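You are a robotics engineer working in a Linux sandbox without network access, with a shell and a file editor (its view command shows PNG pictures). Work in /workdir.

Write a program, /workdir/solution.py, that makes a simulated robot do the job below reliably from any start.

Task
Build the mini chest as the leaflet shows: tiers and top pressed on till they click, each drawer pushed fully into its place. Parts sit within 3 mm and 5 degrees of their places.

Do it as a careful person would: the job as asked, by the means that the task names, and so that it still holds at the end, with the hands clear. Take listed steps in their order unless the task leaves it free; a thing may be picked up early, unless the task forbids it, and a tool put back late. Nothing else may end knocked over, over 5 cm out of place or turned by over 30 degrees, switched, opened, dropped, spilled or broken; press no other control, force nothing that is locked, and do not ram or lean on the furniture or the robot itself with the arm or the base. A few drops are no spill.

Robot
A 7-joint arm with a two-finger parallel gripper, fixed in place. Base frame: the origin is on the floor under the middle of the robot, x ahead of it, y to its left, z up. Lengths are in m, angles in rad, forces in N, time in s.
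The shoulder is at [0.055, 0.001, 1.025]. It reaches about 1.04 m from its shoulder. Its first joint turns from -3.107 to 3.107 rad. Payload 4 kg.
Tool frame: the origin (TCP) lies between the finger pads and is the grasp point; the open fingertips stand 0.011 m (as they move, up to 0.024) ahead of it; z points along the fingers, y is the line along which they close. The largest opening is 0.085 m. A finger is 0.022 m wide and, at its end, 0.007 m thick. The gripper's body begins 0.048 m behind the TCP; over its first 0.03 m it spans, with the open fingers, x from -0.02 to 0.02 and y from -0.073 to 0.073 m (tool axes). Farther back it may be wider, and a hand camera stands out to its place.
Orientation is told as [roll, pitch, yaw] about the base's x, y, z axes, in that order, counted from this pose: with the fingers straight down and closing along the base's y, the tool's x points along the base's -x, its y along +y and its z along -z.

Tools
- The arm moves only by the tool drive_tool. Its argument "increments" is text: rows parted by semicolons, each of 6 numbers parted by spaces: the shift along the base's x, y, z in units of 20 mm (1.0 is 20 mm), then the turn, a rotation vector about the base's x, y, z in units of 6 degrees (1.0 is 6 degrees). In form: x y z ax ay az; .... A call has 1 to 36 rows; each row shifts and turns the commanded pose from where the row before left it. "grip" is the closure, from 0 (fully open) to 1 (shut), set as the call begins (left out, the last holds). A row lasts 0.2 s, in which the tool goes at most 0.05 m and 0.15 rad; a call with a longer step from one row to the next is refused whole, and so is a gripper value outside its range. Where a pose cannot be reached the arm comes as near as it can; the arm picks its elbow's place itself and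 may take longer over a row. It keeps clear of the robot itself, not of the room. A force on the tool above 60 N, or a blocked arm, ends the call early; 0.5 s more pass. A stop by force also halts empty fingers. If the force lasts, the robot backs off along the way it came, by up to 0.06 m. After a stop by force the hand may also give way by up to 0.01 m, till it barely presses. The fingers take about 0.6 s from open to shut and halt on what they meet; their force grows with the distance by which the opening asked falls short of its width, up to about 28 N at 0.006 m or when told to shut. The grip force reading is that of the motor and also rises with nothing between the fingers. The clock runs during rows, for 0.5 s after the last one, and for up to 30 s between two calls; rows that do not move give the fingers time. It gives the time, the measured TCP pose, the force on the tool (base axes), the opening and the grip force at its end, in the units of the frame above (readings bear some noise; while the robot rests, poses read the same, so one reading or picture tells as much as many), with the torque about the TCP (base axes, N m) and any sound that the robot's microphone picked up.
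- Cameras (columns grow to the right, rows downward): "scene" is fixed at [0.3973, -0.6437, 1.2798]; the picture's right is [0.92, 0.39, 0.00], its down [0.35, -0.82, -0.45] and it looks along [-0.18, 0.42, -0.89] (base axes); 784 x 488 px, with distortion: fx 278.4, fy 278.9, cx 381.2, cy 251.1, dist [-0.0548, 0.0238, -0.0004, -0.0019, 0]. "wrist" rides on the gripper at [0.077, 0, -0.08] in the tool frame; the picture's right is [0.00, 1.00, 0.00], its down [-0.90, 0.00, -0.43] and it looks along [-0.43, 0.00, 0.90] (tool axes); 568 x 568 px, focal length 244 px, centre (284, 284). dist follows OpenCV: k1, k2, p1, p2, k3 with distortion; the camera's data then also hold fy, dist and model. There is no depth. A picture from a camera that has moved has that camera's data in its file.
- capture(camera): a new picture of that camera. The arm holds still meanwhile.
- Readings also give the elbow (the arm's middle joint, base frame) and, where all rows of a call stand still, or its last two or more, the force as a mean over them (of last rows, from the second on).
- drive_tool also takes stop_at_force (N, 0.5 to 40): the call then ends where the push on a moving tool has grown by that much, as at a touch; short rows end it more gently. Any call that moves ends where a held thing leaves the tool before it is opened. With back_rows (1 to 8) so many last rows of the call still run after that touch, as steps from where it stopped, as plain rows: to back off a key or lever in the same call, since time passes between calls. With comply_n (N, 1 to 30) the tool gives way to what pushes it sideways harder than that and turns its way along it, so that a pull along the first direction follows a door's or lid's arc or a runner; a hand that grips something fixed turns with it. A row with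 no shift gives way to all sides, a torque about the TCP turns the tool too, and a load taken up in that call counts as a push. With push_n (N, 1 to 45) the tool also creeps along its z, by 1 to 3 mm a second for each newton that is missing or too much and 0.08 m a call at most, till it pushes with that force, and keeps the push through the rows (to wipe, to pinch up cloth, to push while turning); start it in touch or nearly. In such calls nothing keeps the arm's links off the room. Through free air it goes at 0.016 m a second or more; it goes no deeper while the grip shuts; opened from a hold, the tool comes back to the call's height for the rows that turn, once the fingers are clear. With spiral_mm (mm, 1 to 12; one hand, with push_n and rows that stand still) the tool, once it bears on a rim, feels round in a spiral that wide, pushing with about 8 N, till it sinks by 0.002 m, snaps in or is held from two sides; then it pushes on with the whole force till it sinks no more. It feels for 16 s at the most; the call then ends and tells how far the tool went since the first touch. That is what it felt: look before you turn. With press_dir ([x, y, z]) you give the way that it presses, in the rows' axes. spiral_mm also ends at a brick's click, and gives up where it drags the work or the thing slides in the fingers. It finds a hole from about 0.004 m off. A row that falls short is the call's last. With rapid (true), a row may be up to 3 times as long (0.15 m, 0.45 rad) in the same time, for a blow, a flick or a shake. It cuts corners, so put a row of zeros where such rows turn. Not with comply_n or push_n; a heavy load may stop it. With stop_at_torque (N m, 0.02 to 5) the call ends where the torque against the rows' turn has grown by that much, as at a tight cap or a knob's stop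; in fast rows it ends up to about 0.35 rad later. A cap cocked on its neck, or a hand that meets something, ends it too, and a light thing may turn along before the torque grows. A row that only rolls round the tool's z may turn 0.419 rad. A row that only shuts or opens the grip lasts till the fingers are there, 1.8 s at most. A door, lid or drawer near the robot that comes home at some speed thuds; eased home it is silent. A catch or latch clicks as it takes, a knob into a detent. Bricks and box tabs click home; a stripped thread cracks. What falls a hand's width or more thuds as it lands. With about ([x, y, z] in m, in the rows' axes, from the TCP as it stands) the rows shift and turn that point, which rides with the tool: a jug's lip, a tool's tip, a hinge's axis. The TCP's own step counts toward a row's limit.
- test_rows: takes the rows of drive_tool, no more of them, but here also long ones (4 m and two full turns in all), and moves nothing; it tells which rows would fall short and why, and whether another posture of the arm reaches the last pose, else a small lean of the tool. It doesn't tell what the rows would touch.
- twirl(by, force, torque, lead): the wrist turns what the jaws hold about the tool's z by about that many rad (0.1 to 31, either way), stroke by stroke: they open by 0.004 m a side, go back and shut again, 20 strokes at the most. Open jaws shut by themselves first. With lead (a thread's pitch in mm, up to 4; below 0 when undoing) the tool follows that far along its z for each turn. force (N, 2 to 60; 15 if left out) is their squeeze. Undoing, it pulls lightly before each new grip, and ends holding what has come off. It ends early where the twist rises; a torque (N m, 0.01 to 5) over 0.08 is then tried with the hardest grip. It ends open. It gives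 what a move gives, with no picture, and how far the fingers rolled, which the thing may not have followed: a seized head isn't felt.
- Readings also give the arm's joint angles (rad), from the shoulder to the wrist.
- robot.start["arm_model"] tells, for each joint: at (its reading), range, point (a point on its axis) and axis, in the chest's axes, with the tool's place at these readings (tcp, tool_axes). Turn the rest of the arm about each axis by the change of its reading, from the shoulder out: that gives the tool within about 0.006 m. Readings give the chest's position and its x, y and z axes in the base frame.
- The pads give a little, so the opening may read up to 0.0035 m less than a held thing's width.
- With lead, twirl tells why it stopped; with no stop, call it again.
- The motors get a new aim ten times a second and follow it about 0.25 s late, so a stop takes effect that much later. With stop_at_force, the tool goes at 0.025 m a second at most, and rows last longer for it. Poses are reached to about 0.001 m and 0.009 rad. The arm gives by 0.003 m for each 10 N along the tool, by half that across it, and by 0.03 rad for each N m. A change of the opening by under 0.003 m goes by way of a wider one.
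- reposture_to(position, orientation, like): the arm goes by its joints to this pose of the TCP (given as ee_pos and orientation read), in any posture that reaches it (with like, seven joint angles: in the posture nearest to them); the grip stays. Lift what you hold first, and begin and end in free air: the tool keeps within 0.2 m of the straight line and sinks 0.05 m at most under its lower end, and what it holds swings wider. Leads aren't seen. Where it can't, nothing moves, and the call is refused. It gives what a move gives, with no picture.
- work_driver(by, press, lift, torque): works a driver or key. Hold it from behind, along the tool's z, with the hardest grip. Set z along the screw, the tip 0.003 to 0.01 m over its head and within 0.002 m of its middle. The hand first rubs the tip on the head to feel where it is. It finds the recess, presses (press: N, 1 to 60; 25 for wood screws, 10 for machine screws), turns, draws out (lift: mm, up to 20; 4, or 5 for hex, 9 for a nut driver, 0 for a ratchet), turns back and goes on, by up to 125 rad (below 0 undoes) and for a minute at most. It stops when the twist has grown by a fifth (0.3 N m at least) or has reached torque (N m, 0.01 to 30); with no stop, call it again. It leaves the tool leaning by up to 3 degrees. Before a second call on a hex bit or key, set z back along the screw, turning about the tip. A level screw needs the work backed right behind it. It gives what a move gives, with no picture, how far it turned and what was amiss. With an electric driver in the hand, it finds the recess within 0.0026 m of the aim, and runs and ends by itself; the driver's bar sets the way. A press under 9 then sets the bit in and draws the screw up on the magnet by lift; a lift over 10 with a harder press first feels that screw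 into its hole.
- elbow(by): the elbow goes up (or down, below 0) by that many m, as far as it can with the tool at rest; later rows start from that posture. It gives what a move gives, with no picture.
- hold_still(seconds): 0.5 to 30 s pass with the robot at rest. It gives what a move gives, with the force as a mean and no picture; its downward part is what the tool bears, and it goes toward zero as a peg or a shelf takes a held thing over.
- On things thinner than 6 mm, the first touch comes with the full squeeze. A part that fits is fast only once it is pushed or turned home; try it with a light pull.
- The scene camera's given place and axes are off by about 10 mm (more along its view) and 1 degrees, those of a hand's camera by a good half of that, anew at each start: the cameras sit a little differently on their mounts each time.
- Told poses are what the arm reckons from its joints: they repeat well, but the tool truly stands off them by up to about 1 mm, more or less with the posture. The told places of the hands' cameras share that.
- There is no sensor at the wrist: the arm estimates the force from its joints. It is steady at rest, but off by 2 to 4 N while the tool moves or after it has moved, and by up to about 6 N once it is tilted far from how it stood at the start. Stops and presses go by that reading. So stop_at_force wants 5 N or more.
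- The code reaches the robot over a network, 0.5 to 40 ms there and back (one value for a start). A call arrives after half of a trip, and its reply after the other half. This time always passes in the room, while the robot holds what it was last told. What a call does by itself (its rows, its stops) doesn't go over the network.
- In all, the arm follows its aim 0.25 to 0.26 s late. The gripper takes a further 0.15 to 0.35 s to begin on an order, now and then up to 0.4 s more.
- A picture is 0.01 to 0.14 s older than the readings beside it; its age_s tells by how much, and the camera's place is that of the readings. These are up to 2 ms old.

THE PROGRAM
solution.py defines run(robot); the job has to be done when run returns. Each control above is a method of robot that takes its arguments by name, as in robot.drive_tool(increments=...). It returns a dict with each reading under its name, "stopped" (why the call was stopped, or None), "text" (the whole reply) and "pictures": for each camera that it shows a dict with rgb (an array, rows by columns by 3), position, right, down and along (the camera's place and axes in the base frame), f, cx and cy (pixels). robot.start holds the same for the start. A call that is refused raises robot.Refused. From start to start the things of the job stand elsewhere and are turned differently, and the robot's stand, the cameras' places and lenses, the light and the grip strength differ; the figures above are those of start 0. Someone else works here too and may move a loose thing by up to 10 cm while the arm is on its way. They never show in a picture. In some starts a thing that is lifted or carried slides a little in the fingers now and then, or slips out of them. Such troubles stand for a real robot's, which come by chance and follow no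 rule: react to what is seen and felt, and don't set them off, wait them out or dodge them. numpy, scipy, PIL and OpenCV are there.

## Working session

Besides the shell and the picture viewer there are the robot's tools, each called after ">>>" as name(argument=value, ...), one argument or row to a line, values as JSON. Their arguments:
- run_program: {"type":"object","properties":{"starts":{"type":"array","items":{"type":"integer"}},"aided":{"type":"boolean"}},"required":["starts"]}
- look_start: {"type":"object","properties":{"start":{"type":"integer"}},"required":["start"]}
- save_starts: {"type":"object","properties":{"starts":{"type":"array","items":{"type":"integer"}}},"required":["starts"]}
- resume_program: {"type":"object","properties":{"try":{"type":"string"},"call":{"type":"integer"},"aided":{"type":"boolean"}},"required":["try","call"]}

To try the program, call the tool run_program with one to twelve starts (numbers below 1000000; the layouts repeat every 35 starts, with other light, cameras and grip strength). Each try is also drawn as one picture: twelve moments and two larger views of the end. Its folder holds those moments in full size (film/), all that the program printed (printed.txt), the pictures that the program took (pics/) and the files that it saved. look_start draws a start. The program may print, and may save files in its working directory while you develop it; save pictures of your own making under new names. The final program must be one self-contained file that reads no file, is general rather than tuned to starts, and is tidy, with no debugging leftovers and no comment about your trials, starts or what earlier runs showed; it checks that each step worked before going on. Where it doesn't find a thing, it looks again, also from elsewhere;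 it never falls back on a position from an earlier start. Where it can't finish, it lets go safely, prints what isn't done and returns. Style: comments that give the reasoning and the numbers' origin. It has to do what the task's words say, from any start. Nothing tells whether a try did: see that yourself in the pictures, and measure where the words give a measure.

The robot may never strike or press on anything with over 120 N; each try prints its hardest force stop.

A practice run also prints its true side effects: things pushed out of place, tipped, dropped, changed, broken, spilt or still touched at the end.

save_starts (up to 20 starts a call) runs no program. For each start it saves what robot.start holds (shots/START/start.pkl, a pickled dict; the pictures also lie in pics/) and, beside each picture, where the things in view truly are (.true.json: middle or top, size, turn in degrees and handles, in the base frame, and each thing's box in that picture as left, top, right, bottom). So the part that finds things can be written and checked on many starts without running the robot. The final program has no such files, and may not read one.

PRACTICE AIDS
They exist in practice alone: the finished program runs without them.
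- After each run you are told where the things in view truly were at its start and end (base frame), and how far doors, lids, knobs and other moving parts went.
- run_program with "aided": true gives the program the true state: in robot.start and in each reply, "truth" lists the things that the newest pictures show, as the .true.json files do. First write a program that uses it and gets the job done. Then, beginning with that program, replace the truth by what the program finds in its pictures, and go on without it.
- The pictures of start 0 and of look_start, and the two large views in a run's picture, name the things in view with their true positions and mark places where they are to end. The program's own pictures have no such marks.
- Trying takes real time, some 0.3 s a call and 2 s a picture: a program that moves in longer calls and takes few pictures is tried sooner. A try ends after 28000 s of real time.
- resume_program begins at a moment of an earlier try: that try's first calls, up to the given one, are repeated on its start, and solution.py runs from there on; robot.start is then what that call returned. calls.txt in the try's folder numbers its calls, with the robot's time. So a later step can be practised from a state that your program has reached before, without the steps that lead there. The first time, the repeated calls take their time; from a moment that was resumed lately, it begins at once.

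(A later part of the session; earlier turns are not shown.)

>>> run_program(
  starts=[2,5,7,8,9,10,11,12,13,14,15,16],
)

```text
start 2: the program ran to its end; ended at 290 s after 172 calls; force stops 0; side effects: none; picture: runs/024_start2/film.png
truly, at the start (base frame, m): little yellow drawer middle [0.285, -0.821, 0.74], turned 20.0 degrees; little white drawer middle [0.507, -0.227, 0.744], turned -146.0 degrees; little orange drawer middle [0.679, -0.202, 0.744], turned -24.0 degrees; little yellow drawer middle [0.608, -0.077, 0.743], turned 137.0 degrees; little white drawer middle [0.254, -0.64, 0.744], turned 123.0 degrees; little orange drawer middle [0.425, -0.621, 0.744], turned 145.0 degrees; purple drawer tier middle [0.279, -0.474, 0.752], turned -32.0 degrees; teal drawer tier middle [0.766, -0.281, 0.752], turned -135.0 degrees; pink drawer tier middle [0.423, -0.324, 0.752], turned -157.0 degrees; trinket top middle [0.651, -0.375, 0.738], turned -45.0 degrees; blue project board middle [0.484, -0.435, 0.729], turned -135.0 degrees; drawer plinth middle [0.527, -0.477, 0.739], turned -135.0 degrees
truly, at the end (base frame, m): little yellow drawer middle [0.285, -0.821, 0.74], turned 20.0 degrees; little white drawer middle [0.507, -0.227, 0.744], turned -146.0 degrees; little orange drawer middle [0.679, -0.202, 0.744], turned -24.0 degrees; little yellow drawer middle [0.608, -0.077, 0.743], turned 137.0 degrees; little white drawer middle [0.254, -0.64, 0.744], turned 123.0 degrees; little orange drawer middle [0.425, -0.621, 0.744], turned 145.0 degrees; purple drawer tier middle [0.527, -0.477, 0.766], turned -135.0 degrees; teal drawer tier middle [0.527, -0.477, 0.806], turned -135.0 degrees; pink drawer tier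 middle [0.527, -0.477, 0.846], turned -135.0 degrees; trinket top middle [0.527, -0.477, 0.872], turned 45.0 degrees; blue project board middle [0.484, -0.435, 0.729], turned -135.0 degrees
left drawer of row 1: the yellow drawer is not where it was
left drawer of row 1: the yellow drawer is not where it was
left drawer of row 1: the yellow drawer is not where it was
left drawer of row 1: the yellow drawer is not where it was
left drawer of row 1: the yellow drawer is not where it was
left drawer of row 1: the yellow drawer is not where it was
left drawer of row 1: the yellow drawer is not where it was
left drawer of row 1: the yellow drawer is not where it was
left drawer of row 1: the yellow drawer is not where it was
left drawer of row 1: the yellow drawer is not where it was
EXC RuntimeError('too many troubles')
joints 4 0

start 5: the program ran to its end; ended at 434 s after 263 calls; force stops 0; side effects: none; picture: runs/024_start5/film.png
truly, at the start (base frame, m): little yellow drawer middle [0.18, -0.712, 0.744], turned 47.0 degrees; little white drawer middle [0.434, -0.124, 0.744], turned -21.0 degrees; little orange drawer middle [0.558, -0.084, 0.744], turned 48.0 degrees; little yellow drawer middle [0.288, -0.287, 0.744], turned 63.0 degrees; little white drawer middle [0.043, -0.466, 0.744], turned -145.0 degrees; little orange drawer middle [0.015, -0.587, 0.742], turned -133.0 degrees; purple drawer tier middle [0.188, -0.407, 0.752], turned 62.0 degrees; teal drawer tier middle [0.598, -0.212, 0.752], turned 41.0 degrees; pink drawer tier middle [0.232, -0.59, 0.752], turned 122.0 degrees; trinket top middle [0.509, -0.304, 0.738], turned -45.0 degrees
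truly, at the end (base frame, m): little yellow drawer middle [0.18, -0.712, 0.744], turned 47.0 degrees; little white drawer middle [0.434, -0.124, 0.744], turned -21.0 degrees; little orange drawer middle [0.558, -0.084, 0.744], turned 48.0 degrees; little yellow drawer middle [0.402, -0.381, 0.761], turned -135.0 degrees; little white drawer middle [0.36, -0.423, 0.761], turned -135.0 degrees; little orange drawer middle [0.403, -0.381, 0.801], turned -135.0 degrees; purple drawer tier middle [0.386, -0.407, 0.766], turned -135.0 degrees; teal drawer tier middle [0.386, -0.407, 0.806], turned -135.0 degrees; pink drawer tier middle [0.386, -0.407, 0.846], turned -135.0 degrees; trinket top middle [0.386, -0.407, 0.872], turned 45.0 degrees; blue project board middle [0.343, -0.364, 0.729], turned -135.0 degrees; drawer plinth middle [0.386, -0.407, 0.739], turned -135.0 degrees; mini chest leaflet middle [0.554, -0.544, 0.853], turned -134.0 degrees
left drawer of row 1: the yellow drawer is not where it was
left drawer of row 1: the yellow drawer is not where it was
left drawer of row 1: the yellow drawer is not where it was
left drawer of row 1: the yellow drawer is not where it was
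left drawer of row 1: the yellow drawer is not where it was
left drawer of row 1: the yellow drawer is not where it was
left drawer of row 1: the yellow drawer is not where it was
left drawer of row 1: the yellow drawer is not where it was
left drawer of row 1: the yellow drawer is not where it was
right drawer of row 1: the white drawer is not where it was
EXC RuntimeError('too many troubles')
joints 4 0

start 7: the program ran to its end; ended at 571 s after 334 calls; force stops 0; side effects: none; picture: runs/024_start7/film.png
truly, at the start (base frame, m): little yellow drawer middle [0.138, -0.729, 0.744], turned 136.0 degrees; little white drawer middle [0.334, -0.187, 0.744], turned -164.0 degrees; little orange drawer middle [0.51, -0.17, 0.744], turned -53.0 degrees; little yellow drawer middle [0.422, -0.086, 0.744], turned -80.0 degrees; little white drawer middle [0.239, -0.347, 0.744], turned -48.0 degrees; little orange drawer middle [0.136, -0.334, 0.743], turned 141.0 degrees; purple drawer tier middle [0.076, -0.486, 0.752], turned -37.0 degrees; teal drawer tier middle [0.66, -0.321, 0.749], turned -100.0 degrees; pink drawer tier middle [0.231, -0.55, 0.752], turned 54.0 degrees; trinket top middle [0.474, -0.339, 0.738], turned -45.0 degrees; blue project board middle [0.308, -0.399, 0.729], turned -135.0 degrees; drawer plinth middle [0.35, -0.442, 0.739], turned -135.0 degrees
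truly, at the end (base frame, m): little yellow drawer middle [0.367, -0.416, 0.761], turned -135.0 degrees; little white drawer middle [0.367, -0.416, 0.842], turned -135.0 degrees; little orange drawer middle [0.367, -0.416, 0.801], turned -135.0 degrees; little yellow drawer middle [0.324, -0.459, 0.801], turned -135.0 degrees; little white drawer middle [0.324, -0.459, 0.761], turned -135.0 degrees; little orange drawer middle [0.324, -0.459, 0.842], turned -135.0 degrees; purple drawer tier middle [0.351, -0.443, 0.766], turned -135.0 degrees; teal drawer tier middle [0.351, -0.443, 0.806], turned -135.0 degrees; pink drawer tier middle [0.351, -0.443, 0.846], turned -135.0 degrees; trinket top middle [0.351, -0.443, 0.872], turned 45.0 degrees; blue project board middle [0.308, -0.399, 0.729], turned -135.0 degrees; drawer plinth middle [0.351, -0.443, 0.739], turned -135.0 degrees; mini chest leaflet middle [0.491, -0.603, 0.853], turned -134.0 degrees
truly, parts that move: hand vacuum power button slides from 0 (shut) to 2 (open) mm: -0 at the start, -0 to -0 on the way, -0 at the end
left drawer of row 1: the yellow drawer slipped out of the fingers
right drawer of row 1: it found no way there; nothing moved
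right drawer of row 3: the orange drawer slipped out of the fingers
right drawer of row 3: the orange drawer lies otherwise than it seemed
The chest is built.
joints 4 0

start 8: the program ran to its end; ended at 501 s after 300 calls; force stops 0; side effects: none; picture: runs/024_start8/film.png
truly, at the start (base frame, m): little yellow drawer middle [0.17, -0.42, 0.744], turned -161.0 degrees; little white drawer middle [0.404, -0.241, 0.744], turned 57.0 degrees; little orange drawer middle [0.594, -0.156, 0.744], turned -45.0 degrees; little yellow drawer middle [0.486, -0.104, 0.744], turned -90.0 degrees; little white drawer middle [0.059, -0.531, 0.744], turned 59.0 degrees; little orange drawer middle [0.287, -0.772, 0.74], turned 33.0 degrees; purple drawer tier middle [0.3, -0.319, 0.752], turned -36.0 degrees; teal drawer tier middle [0.673, -0.252, 0.752], turned -7.0 degrees; pink drawer tier middle [0.109, -0.676, 0.752], turned 33.0 degrees; trinket top middle [0.545, -0.339, 0.738], turned -45.0 degrees; hand vacuum power button middle [-0.389, -0.43, 1.052], slid to -0.0 (shut 0.0, open 0.002); hand vacuum middle [-0.453, -0.381, 0.976], turned -37.0 degrees
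truly, at the end (base frame, m): little yellow drawer middle [0.395, -0.459, 0.801], turned -135.0 degrees; little white drawer middle [0.438, -0.416, 0.842], turned -135.0 degrees; little orange drawer middle [0.437, -0.417, 0.801], turned -135.0 degrees; little yellow drawer middle [0.437, -0.416, 0.761], turned -135.0 degrees; little white drawer middle [0.395, -0.459, 0.761], turned -136.0 degrees; little orange drawer middle [0.395, -0.459, 0.842], turned -135.0 degrees; purple drawer tier middle [0.421, -0.443, 0.766], turned -135.0 degrees; teal drawer tier middle [0.421, -0.443, 0.806], turned -135.0 degrees; pink drawer tier middle [0.421, -0.443, 0.846], turned -135.0 degrees; trinket top middle [0.421, -0.443, 0.872], turned 45.0 degrees; blue project board middle [0.378, -0.399, 0.729], turned -135.0 degrees; drawer plinth middle [0.421, -0.443, 0.739], turned -135.0 degrees; mini chest leaflet middle [0.572, -0.616, 0.853], turned -134.0 degrees
truly, parts that move: hand vacuum power button slides from 0 (shut) to 2 (open) mm: -0 at the start, -0 to -0 on the way, -0 at the end
top: the white top lies otherwise than it seemed
left drawer of row 2: it found no way there; nothing moved
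left drawer of row 2: it found no way there; nothing moved
left drawer of row 2: it found no way there; nothing moved
The chest is built.
joints 4 0

start 9: the program ran to its end; ended at 278 s after 165 calls; force stops 0; side effects: none; picture: runs/024_start9/film.png
truly, at the start (base frame, m): little yellow drawer middle [0.272, -0.807, 0.744], turned 163.0 degrees; little white drawer middle [0.453, -0.262, 0.744], turned -127.0 degrees; little orange drawer middle [0.377, -0.392, 0.744], turned -1.0 degrees; little yellow drawer middle [0.527, -0.159, 0.744], turned -45.0 degrees; little white drawer middle [-0.007, -0.651, 0.742], turned -75.0 degrees; little orange drawer middle [0.087, -0.742, 0.742], turned -106.0 degrees; purple drawer tier middle [0.185, -0.536, 0.752], turned -27.0 degrees; teal drawer tier middle [0.622, -0.264, 0.752], turned -32.0 degrees; pink drawer tier middle [0.31, -0.645, 0.752], turned -135.0 degrees; trinket top middle [0.543, -0.38, 0.738], turned -45.0 degrees; blue project board middle [0.378, -0.47, 0.729], turned -135.0 degrees; drawer plinth middle [0.421, -0.512, 0.739], turned -135.0 degrees
truly, at the end (base frame, m): little yellow drawer middle [0.272, -0.807, 0.744], turned 163.0 degrees; little orange drawer middle [0.377, -0.392, 0.744], turned -1.0 degrees; little yellow drawer middle [0.527, -0.159, 0.744], turned -45.0 degrees; little white drawer middle [-0.007, -0.651, 0.742], turned -75.0 degrees; little orange drawer middle [0.087, -0.742, 0.742], turned -106.0 degrees; purple drawer tier middle [0.185, -0.536, 0.752], turned -27.0 degrees; teal drawer tier middle [0.622, -0.264, 0.752], turned -32.0 degrees; pink drawer tier middle [0.31, -0.645, 0.752], turned -135.0 degrees;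 trinket top middle [0.543, -0.38, 0.738], turned -45.0 degrees; drawer plinth middle [0.421, -0.512, 0.739], turned -135.0 degrees; blue project board middle [0.378, -0.47, 0.729], turned -135.0 degrees; mini chest leaflet middle [0.575, -0.669, 0.853], turned -133.0 degrees
finding the plinth: the plinth does not show well enough to calibrate the camera
finding the plinth: the plinth does not show well enough to calibrate the camera
finding the plinth: the plinth does not show well enough to calibrate the camera
finding the plinth: the plinth does not show well enough to calibrate the camera
finding the plinth: the plinth does not show well enough to calibrate the camera
finding the plinth: the plinth does not show well enough to calibrate the camera
finding the plinth: the plinth does not show well enough to calibrate the camera
finding the plinth: the plinth does not show well enough to calibrate the camera
finding the plinth: the plinth does not show well enough to calibrate the camera
finding the plinth: the plinth does not show well enough to calibrate the camera
EXC RuntimeError('too many troubles')
joints 0 0

start 10: the program ran to its end; ended at 331 s after 225 calls; force stops 0; side effects: none; picture: runs/024_start10/film.png
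truly, at the start (base frame, m): little yellow drawer middle [0.354, -0.774, 0.74], turned -12.0 degrees; little white drawer middle [0.494, -0.183, 0.744], turned 101.0 degrees; little orange drawer middle [0.664, -0.156, 0.744], turned -45.0 degrees; little yellow drawer middle [0.597, -0.089, 0.744], turned -45.0 degrees; little white drawer middle [0.113, -0.57, 0.744], turned -31.0 degrees; little orange drawer middle [0.158, -0.682, 0.741], turned -58.0 degrees; purple drawer tier middle [0.221, -0.461, 0.752], turned 132.0 degrees; teal drawer tier middle [0.731, -0.245, 0.752], turned -135.0 degrees; pink drawer tier middle [0.334, -0.573, 0.752], turned -163.0 degrees; trinket top middle [0.615, -0.339, 0.738], turned -45.0 degrees; blue project board middle [0.449, -0.399, 0.729], turned -135.0 degrees; drawer plinth middle [0.492, -0.442, 0.739], turned -135.0 degrees
truly, at the end (base frame, m): little yellow drawer middle [0.354, -0.774, 0.74], turned -12.0 degrees; little white drawer middle [0.457, -0.196, 0.744], turned 77.0 degrees; little orange drawer middle [0.664, -0.156, 0.744], turned -45.0 degrees; little white drawer middle [0.113, -0.57, 0.744], turned -31.0 degrees; little orange drawer middle [0.158, -0.682, 0.741], turned -58.0 degrees; purple drawer tier middle [0.492, -0.442, 0.766], turned -135.0 degrees; teal drawer tier middle [0.492, -0.442, 0.806], turned -135.0 degrees; pink drawer tier middle [0.492, -0.442, 0.846], turned -135.0 degrees; trinket top middle [0.492, -0.442, 0.872], turned 45.0 degrees; blue project board middle [0.449, -0.399, 0.729], turned -135.0 degrees; drawer plinth middle [0.492, -0.442, 0.739], turned -135.0 degrees; mini chest leaflet middle [0.636, -0.63, 0.853], turned -136.0 degrees
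teal tier: the teal tier lies otherwise than it seemed
left drawer of row 1: the yellow drawer is not where it was
left drawer of row 1: the yellow drawer is not where it was
left drawer of row 1: the yellow drawer is not where it was
right drawer of row 1: it found no way there; nothing moved
right drawer of row 1: the white drawer is not where it was
right drawer of row 1: the white drawer is not where it was
right drawer of row 1: the white drawer is not where it was
right drawer of row 1: the white drawer is not where it was
right drawer of row 1: the white drawer is not where it was
EXC RuntimeError('too many troubles')
joints 4 0

start 11: the program ran to its end; ended at 246 s after 138 calls; force stops 0; side effects: none; picture: runs/024_start11/film.png
truly, at the start (base frame, m): little yellow drawer middle [0.653, -0.471, 0.741], turned 54.0 degrees; little white drawer middle [0.41, 0.023, 0.744], turned 148.0 degrees; little orange drawer middle [0.489, 0.237, 0.744], turned 155.0 degrees; little yellow drawer middle [0.332, 0.238, 0.743], turned -2.0 degrees; little white drawer middle [0.362, -0.439, 0.744], turned 37.0 degrees; little orange drawer middle [0.51, -0.385, 0.744], turned 11.0 degrees; purple drawer tier middle [0.405, -0.196, 0.752], turned 21.0 degrees; teal drawer tier middle [0.68, 0.251, 0.75], turned -6.0 degrees; pink drawer tier middle [0.575, -0.237, 0.752], turned -90.0 degrees; trinket top middle [0.575, 0.095, 0.738], turned 0.0 degrees; drawer plinth middle [0.56, -0.065, 0.739], turned -90.0 degrees; blue project board middle [0.5, -0.065, 0.729], turned -90.0 degrees; mini chest leaflet middle [0.791, -0.082, 0.853], turned -92.0 degrees
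truly, at the end (base frame, m): little yellow drawer middle [0.653, -0.471, 0.741], turned 54.0 degrees; little white drawer middle [0.412, 0.09, 0.744], turned 180.0 degrees; little orange drawer middle [0.489, 0.237, 0.744], turned 155.0 degrees; little yellow drawer middle [0.332, 0.238, 0.743], turned -2.0 degrees; little white drawer middle [0.362, -0.439, 0.744], turned 37.0 degrees; little orange drawer middle [0.51, -0.385, 0.744], turned 11.0 degrees; purple drawer tier middle [0.56, -0.065, 0.766], turned -90.0 degrees; teal drawer tier middle [0.56, -0.065, 0.806], turned -91.0 degrees; pink drawer tier middle [0.56, -0.065, 0.846], turned -91.0 degrees; trinket top middle [0.56, -0.065, 0.872], turned -91.0 degrees; blue project board middle [0.5, -0.065, 0.729], turned -90.0 degrees; drawer plinth middle [0.56, -0.065, 0.739], turned -90.0 degrees
pink tier: the pink tier slipped out of the fingers
left drawer of row 1: the yellow drawer cannot be taken so that it can be built in
left drawer of row 1: the yellow drawer cannot be taken so that it can be built in
left drawer of row 1: the yellow drawer cannot be taken so that it can be built in
left drawer of row 1: the yellow drawer cannot be taken so that it can be built in
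left drawer of row 1: the yellow drawer cannot be taken so that it can be built in
left drawer of row 1: the yellow drawer cannot be taken so that it can be built in
left drawer of row 1: the yellow drawer cannot be taken so that it can be built in
left drawer of row 1: the yellow drawer cannot be taken so that it can be built in
left drawer of row 1: the yellow drawer cannot be taken so that it can be built in
EXC RuntimeError('too many troubles')
joints 4 0

start 12: the program ran to its end; ended at 458 s after 274 calls; force stops 0; side effects: none; picture: runs/024_start12/film.png
truly, at the start (base frame, m): little yellow drawer middle [0.319, -0.674, 0.744], turned -44.0 degrees; little white drawer middle [0.522, -0.09, 0.744], turned -117.0 degrees; little orange drawer middle [0.664, -0.085, 0.744], turned -45.0 degrees; little yellow drawer middle [0.581, 0.007, 0.744], turned 172.0 degrees; little white drawer middle [0.092, -0.486, 0.744], turned 107.0 degrees; little orange drawer middle [0.147, -0.6, 0.741], turned 179.0 degrees; purple drawer tier middle [0.292, -0.347, 0.752], turned 95.0 degrees; teal drawer tier middle [0.786, -0.182, 0.752], turned 136.0 degrees; pink drawer tier middle [0.38, -0.503, 0.752], turned -135.0 degrees; trinket top middle [0.588, -0.256, 0.738], turned -27.0 degrees; blue project board middle [0.449, -0.329, 0.729], turned -135.0 degrees; drawer plinth middle [0.491, -0.371, 0.739], turned -135.0 degrees
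truly, at the end (base frame, m): little yellow drawer middle [0.466, -0.388, 0.801], turned -135.0 degrees; little white drawer middle [0.509, -0.345, 0.842], turned -135.0 degrees; little orange drawer middle [0.509, -0.345, 0.801], turned -135.0 degrees; little yellow drawer middle [0.509, -0.345, 0.761], turned -135.0 degrees; little white drawer middle [0.466, -0.388, 0.761], turned -135.0 degrees; little orange drawer middle [0.466, -0.388, 0.842], turned -135.0 degrees; purple drawer tier middle [0.492, -0.372, 0.766], turned -135.0 degrees; teal drawer tier middle [0.492, -0.372, 0.806], turned -135.0 degrees; pink drawer tier middle [0.492, -0.372, 0.846], turned -135.0 degrees; trinket top middle [0.492, -0.372, 0.872], turned 45.0 degrees; blue project board middle [0.449, -0.329, 0.729], turned -135.0 degrees; drawer plinth middle [0.492, -0.372, 0.739], turned -135.0 degrees; mini chest leaflet middle [0.638, -0.551, 0.853], turned -132.0 degrees
The chest is built.
joints 4 0

start 13: the program ran to its end; ended at 599 s after 353 calls; force stops 0; side effects: none; picture: runs/024_start13/film.png
truly, at the start (base frame, m): little yellow drawer middle [0.316, -0.736, 0.744], turned -32.0 degrees; little white drawer middle [0.576, -0.169, 0.744], turned -162.0 degrees; little orange drawer middle [0.656, -0.287, 0.744], turned -161.0 degrees; little yellow drawer middle [0.673, -0.1, 0.744], turned -38.0 degrees; little white drawer middle [0.118, -0.57, 0.741], turned 114.0 degrees; little orange drawer middle [0.255, -0.594, 0.744], turned 135.0 degrees; purple drawer tier middle [0.32, -0.406, 0.752], turned 7.0 degrees; teal drawer tier middle [0.822, -0.207, 0.752], turned 135.0 degrees; pink drawer tier middle [0.416, -0.539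, 0.752], turned -135.0 degrees; trinket top middle [0.449, -0.283, 0.738], turned -159.0 degrees; white chest top drawer middle [-0.315, -0.316, 0.743], slid to 0.0 (shut 0.0, open 0.3)
truly, at the end (base frame, m): little yellow drawer middle [0.501, -0.423, 0.801], turned -135.0 degrees; little white drawer middle [0.501, -0.423, 0.761], turned -135.0 degrees; little orange drawer middle [0.544, -0.381, 0.801], turned -135.0 degrees; little yellow drawer middle [0.544, -0.381, 0.761], turned -135.0 degrees; little white drawer middle [0.543, -0.381, 0.842], turned -135.0 degrees; little orange drawer middle [0.255, -0.594, 0.744], turned 135.0 degrees; purple drawer tier middle [0.527, -0.407, 0.766], turned -135.0 degrees; teal drawer tier middle [0.527, -0.407, 0.806], turned -135.0 degrees; pink drawer tier middle [0.527, -0.407, 0.846], turned -135.0 degrees; trinket top middle [0.527, -0.407, 0.872], turned 45.0 degrees; blue project board middle [0.485, -0.364, 0.729], turned -135.0 degrees; drawer plinth middle [0.527, -0.407, 0.739], turned -135.0 degrees; mini chest leaflet middle [0.66, -0.58, 0.853], turned -135.0 degrees
truly, parts that move: white chest top drawer slides from 0 (shut) to 300 (open) mm: 0 at the start, 0 to 0 on the way, 0 at the end
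top: the white top lies otherwise than it seemed
top: no grip reaches the white top
top: no grip reaches the white top
left drawer of row 2: the orange drawer does not go fully home
right drawer of row 3: the orange drawer lies otherwise than it seemed
right drawer of row 3: the orange drawer lies otherwise than it seemed
right drawer of row 3: no grip reaches the orange drawer
right drawer of row 3: the orange drawer lies otherwise than it seemed
right drawer of row 3: the orange drawer lies otherwise than it seemed
right drawer of row 3: no grip reaches the orange drawer
EXC RuntimeError('too many troubles')
joints 4 0

start 14: the program ran to its end; ended at 352 s after 196 calls; force stops 0; side effects: none; picture: runs/024_start14/film.png
truly, at the start (base frame, m): little yellow drawer middle [0.061, -0.701, 0.735], turned -113.0 degrees; little white drawer middle [0.464, -0.348, 0.744], turned -177.0 degrees; little orange drawer middle [0.664, -0.226, 0.744], turned -45.0 degrees; little yellow drawer middle [0.595, -0.127, 0.744], turned 13.0 degrees; little white drawer middle [0.188, -0.552, 0.744], turned -151.0 degrees; little orange drawer middle [0.223, -0.798, 0.742], turned -160.0 degrees; purple drawer tier middle [0.308, -0.467, 0.752], turned -108.0 degrees; teal drawer tier middle [0.731, -0.316, 0.752], turned -135.0 degrees; pink drawer tier middle [0.389, -0.631, 0.752], turned -25.0 degrees; trinket top middle [0.615, -0.41, 0.738], turned -45.0 degrees; blue project board middle [0.449, -0.47, 0.729], turned -135.0 degrees; drawer plinth middle [0.492, -0.512, 0.739], turned -135.0 degrees
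truly, at the end (base frame, m): little yellow drawer middle [0.061, -0.701, 0.735], turned -113.0 degrees; little white drawer middle [0.508, -0.313, 0.744], turned -165.0 degrees; little orange drawer middle [0.664, -0.226, 0.744], turned -45.0 degrees; little yellow drawer middle [0.595, -0.127, 0.744], turned 13.0 degrees; little white drawer middle [0.188, -0.552, 0.744], turned -151.0 degrees; little orange drawer middle [0.223, -0.798, 0.742], turned -160.0 degrees; purple drawer tier middle [0.491, -0.512, 0.766], turned -135.0 degrees; teal drawer tier middle [0.491, -0.512, 0.806], turned -135.0 degrees; pink drawer tier middle [0.491, -0.512, 0.846], turned -135.0 degrees; trinket top middle [0.491, -0.512, 0.872], turned 45.0 degrees; white chest top drawer middle [-0.351, -0.422, 0.743], slid to 0.0 (shut 0.0, open 0.3)
truly, parts that move: white chest top drawer slides from 0 (shut) to 300 (open) mm: 0 at the start, 0 to 0 on the way, 0 at the end
pink tier: the pink tier lies otherwise than it seemed
left drawer of row 1: the yellow drawer is not where it was
left drawer of row 1: the yellow drawer is not where it was
left drawer of row 1: the yellow drawer is not where it was
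left drawer of row 1: the yellow drawer is not where it was
left drawer of row 1: the yellow drawer is not where it was
left drawer of row 1: the yellow drawer is not where it was
left drawer of row 1: the yellow drawer is not where it was
left drawer of row 1: the yellow drawer is not where it was
left drawer of row 1: the yellow drawer is not where it was
EXC RuntimeError('too many troubles')
joints 4 0

start 15: the program ran to its end; ended at 309 s after 187 calls; force stops 0; side effects: none; picture: runs/024_start15/film.png
truly, at the start (base frame, m): little yellow drawer middle [0.189, -0.778, 0.744], turned -36.0 degrees; little white drawer middle [0.395, -0.204, 0.744], turned -128.0 degrees; little orange drawer middle [0.558, -0.191, 0.744], turned -45.0 degrees; little yellow drawer middle [0.5, -0.08, 0.744], turned 53.0 degrees; little white drawer middle [0.044, -0.566, 0.744], turned -120.0 degrees; little orange drawer middle [0.047, -0.731, 0.74], turned 168.0 degrees; purple drawer tier middle [0.135, -0.507, 0.752], turned -40.0 degrees; teal drawer tier middle [0.678, -0.301, 0.752], turned -22.0 degrees; pink drawer tier middle [0.266, -0.616, 0.752], turned -45.0 degrees; trinket top middle [0.509, -0.375, 0.738], turned -45.0 degrees; hand vacuum middle [-0.488, -0.417, 0.976], turned -37.0 degrees
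truly, at the end (base frame, m): little yellow drawer middle [0.189, -0.778, 0.744], turned -36.0 degrees; little white drawer middle [0.395, -0.204, 0.744], turned -128.0 degrees; little orange drawer middle [0.558, -0.191, 0.744], turned -45.0 degrees; little yellow drawer middle [0.5, -0.08, 0.744], turned 53.0 degrees; little white drawer middle [0.044, -0.566, 0.744], turned -120.0 degrees; little orange drawer middle [0.047, -0.731, 0.74], turned 168.0 degrees; purple drawer tier middle [0.385, -0.478, 0.766], turned -135.0 degrees; teal drawer tier middle [0.385, -0.478, 0.806], turned -135.0 degrees; pink drawer tier middle [0.385, -0.478, 0.846], turned -135.0 degrees; trinket top middle [0.385, -0.478, 0.872], turned 45.0 degrees; blue project board middle [0.343, -0.435, 0.729], turned -135.0 degrees; drawer plinth middle [0.385, -0.478, 0.739], turned -135.0 degrees
purple tier: the purple tier lies otherwise than it seemed
purple tier: the purple tier slipped out of the fingers
purple tier: the purple tier lies otherwise than it seemed
purple tier: the purple tier lies otherwise than it seemed
left drawer of row 1: the yellow drawer is not where it was
left drawer of row 1: the yellow drawer is not where it was
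left drawer of row 1: the yellow drawer is not where it was
left drawer of row 1: the yellow drawer is not where it was
left drawer of row 1: the yellow drawer is not where it was
left drawer of row 1: the yellow drawer is not where it was
EXC RuntimeError('too many troubles')
joints 4 0

start 16: the program ran to its end; ended at 330 s after 196 calls; force stops 0; side effects: none; picture: runs/024_start16/film.png
truly, at the start (base frame, m): little yellow drawer middle [0.201, -0.795, 0.744], turned 68.0 degrees; little white drawer middle [0.427, -0.279, 0.744], turned -42.0 degrees; little orange drawer middle [0.594, -0.226, 0.744], turned -45.0 degrees; little yellow drawer middle [0.512, -0.165, 0.744], turned 5.0 degrees; little white drawer middle [0.014, -0.644, 0.744], turned -54.0 degrees; little orange drawer middle [0.306, -0.607, 0.744], turned 140.0 degrees; purple drawer tier middle [0.207, -0.542, 0.752], turned -135.0 degrees; teal drawer tier middle [0.695, -0.348, 0.752], turned -52.0 degrees; pink drawer tier middle [0.325, -0.401, 0.752], turned 62.0 degrees; trinket top middle [0.545, -0.41, 0.738], turned -45.0 degrees; white chest top drawer middle [-0.421, -0.422, 0.743], slid to 0.0 (shut 0.0, open 0.3)
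truly, at the end (base frame, m): little yellow drawer middle [0.201, -0.795, 0.744], turned 68.0 degrees; little white drawer middle [0.427, -0.279, 0.744], turned -42.0 degrees; little orange drawer middle [0.594, -0.226, 0.744], turned -45.0 degrees; little yellow drawer middle [0.512, -0.165, 0.744], turned 5.0 degrees; little white drawer middle [0.014, -0.644, 0.744], turned -54.0 degrees; little orange drawer middle [0.306, -0.607, 0.744], turned 140.0 degrees; purple drawer tier middle [0.421, -0.512, 0.766], turned -135.0 degrees; teal drawer tier middle [0.421, -0.512, 0.806], turned -135.0 degrees; pink drawer tier middle [0.421, -0.512, 0.846], turned -135.0 degrees; trinket top middle [0.421, -0.512, 0.872], turned 45.0 degrees; blue project board middle [0.378, -0.47, 0.729], turned -135.0 degrees; drawer plinth middle [0.421, -0.512, 0.739], turned -135.0 degrees
truly, parts that move: white chest top drawer slides from 0 (shut) to 300 (open) mm: 0 at the start, 0 to 0 on the way, 0 at the end
purple tier: the purple tier lies otherwise than it seemed
left drawer of row 1: the yellow drawer is not where it was
left drawer of row 1: the yellow drawer is not where it was
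left drawer of row 1: the yellow drawer is not where it was
left drawer of row 1: the yellow drawer is not where it was
left drawer of row 1: the yellow drawer is not where it was
left drawer of row 1: the yellow drawer is not where it was
left drawer of row 1: the yellow drawer is not where it was
left drawer of row 1: the yellow drawer is not where it was
left drawer of row 1: the yellow drawer is not where it was
EXC RuntimeError('too many troubles')
joints 4 0
```

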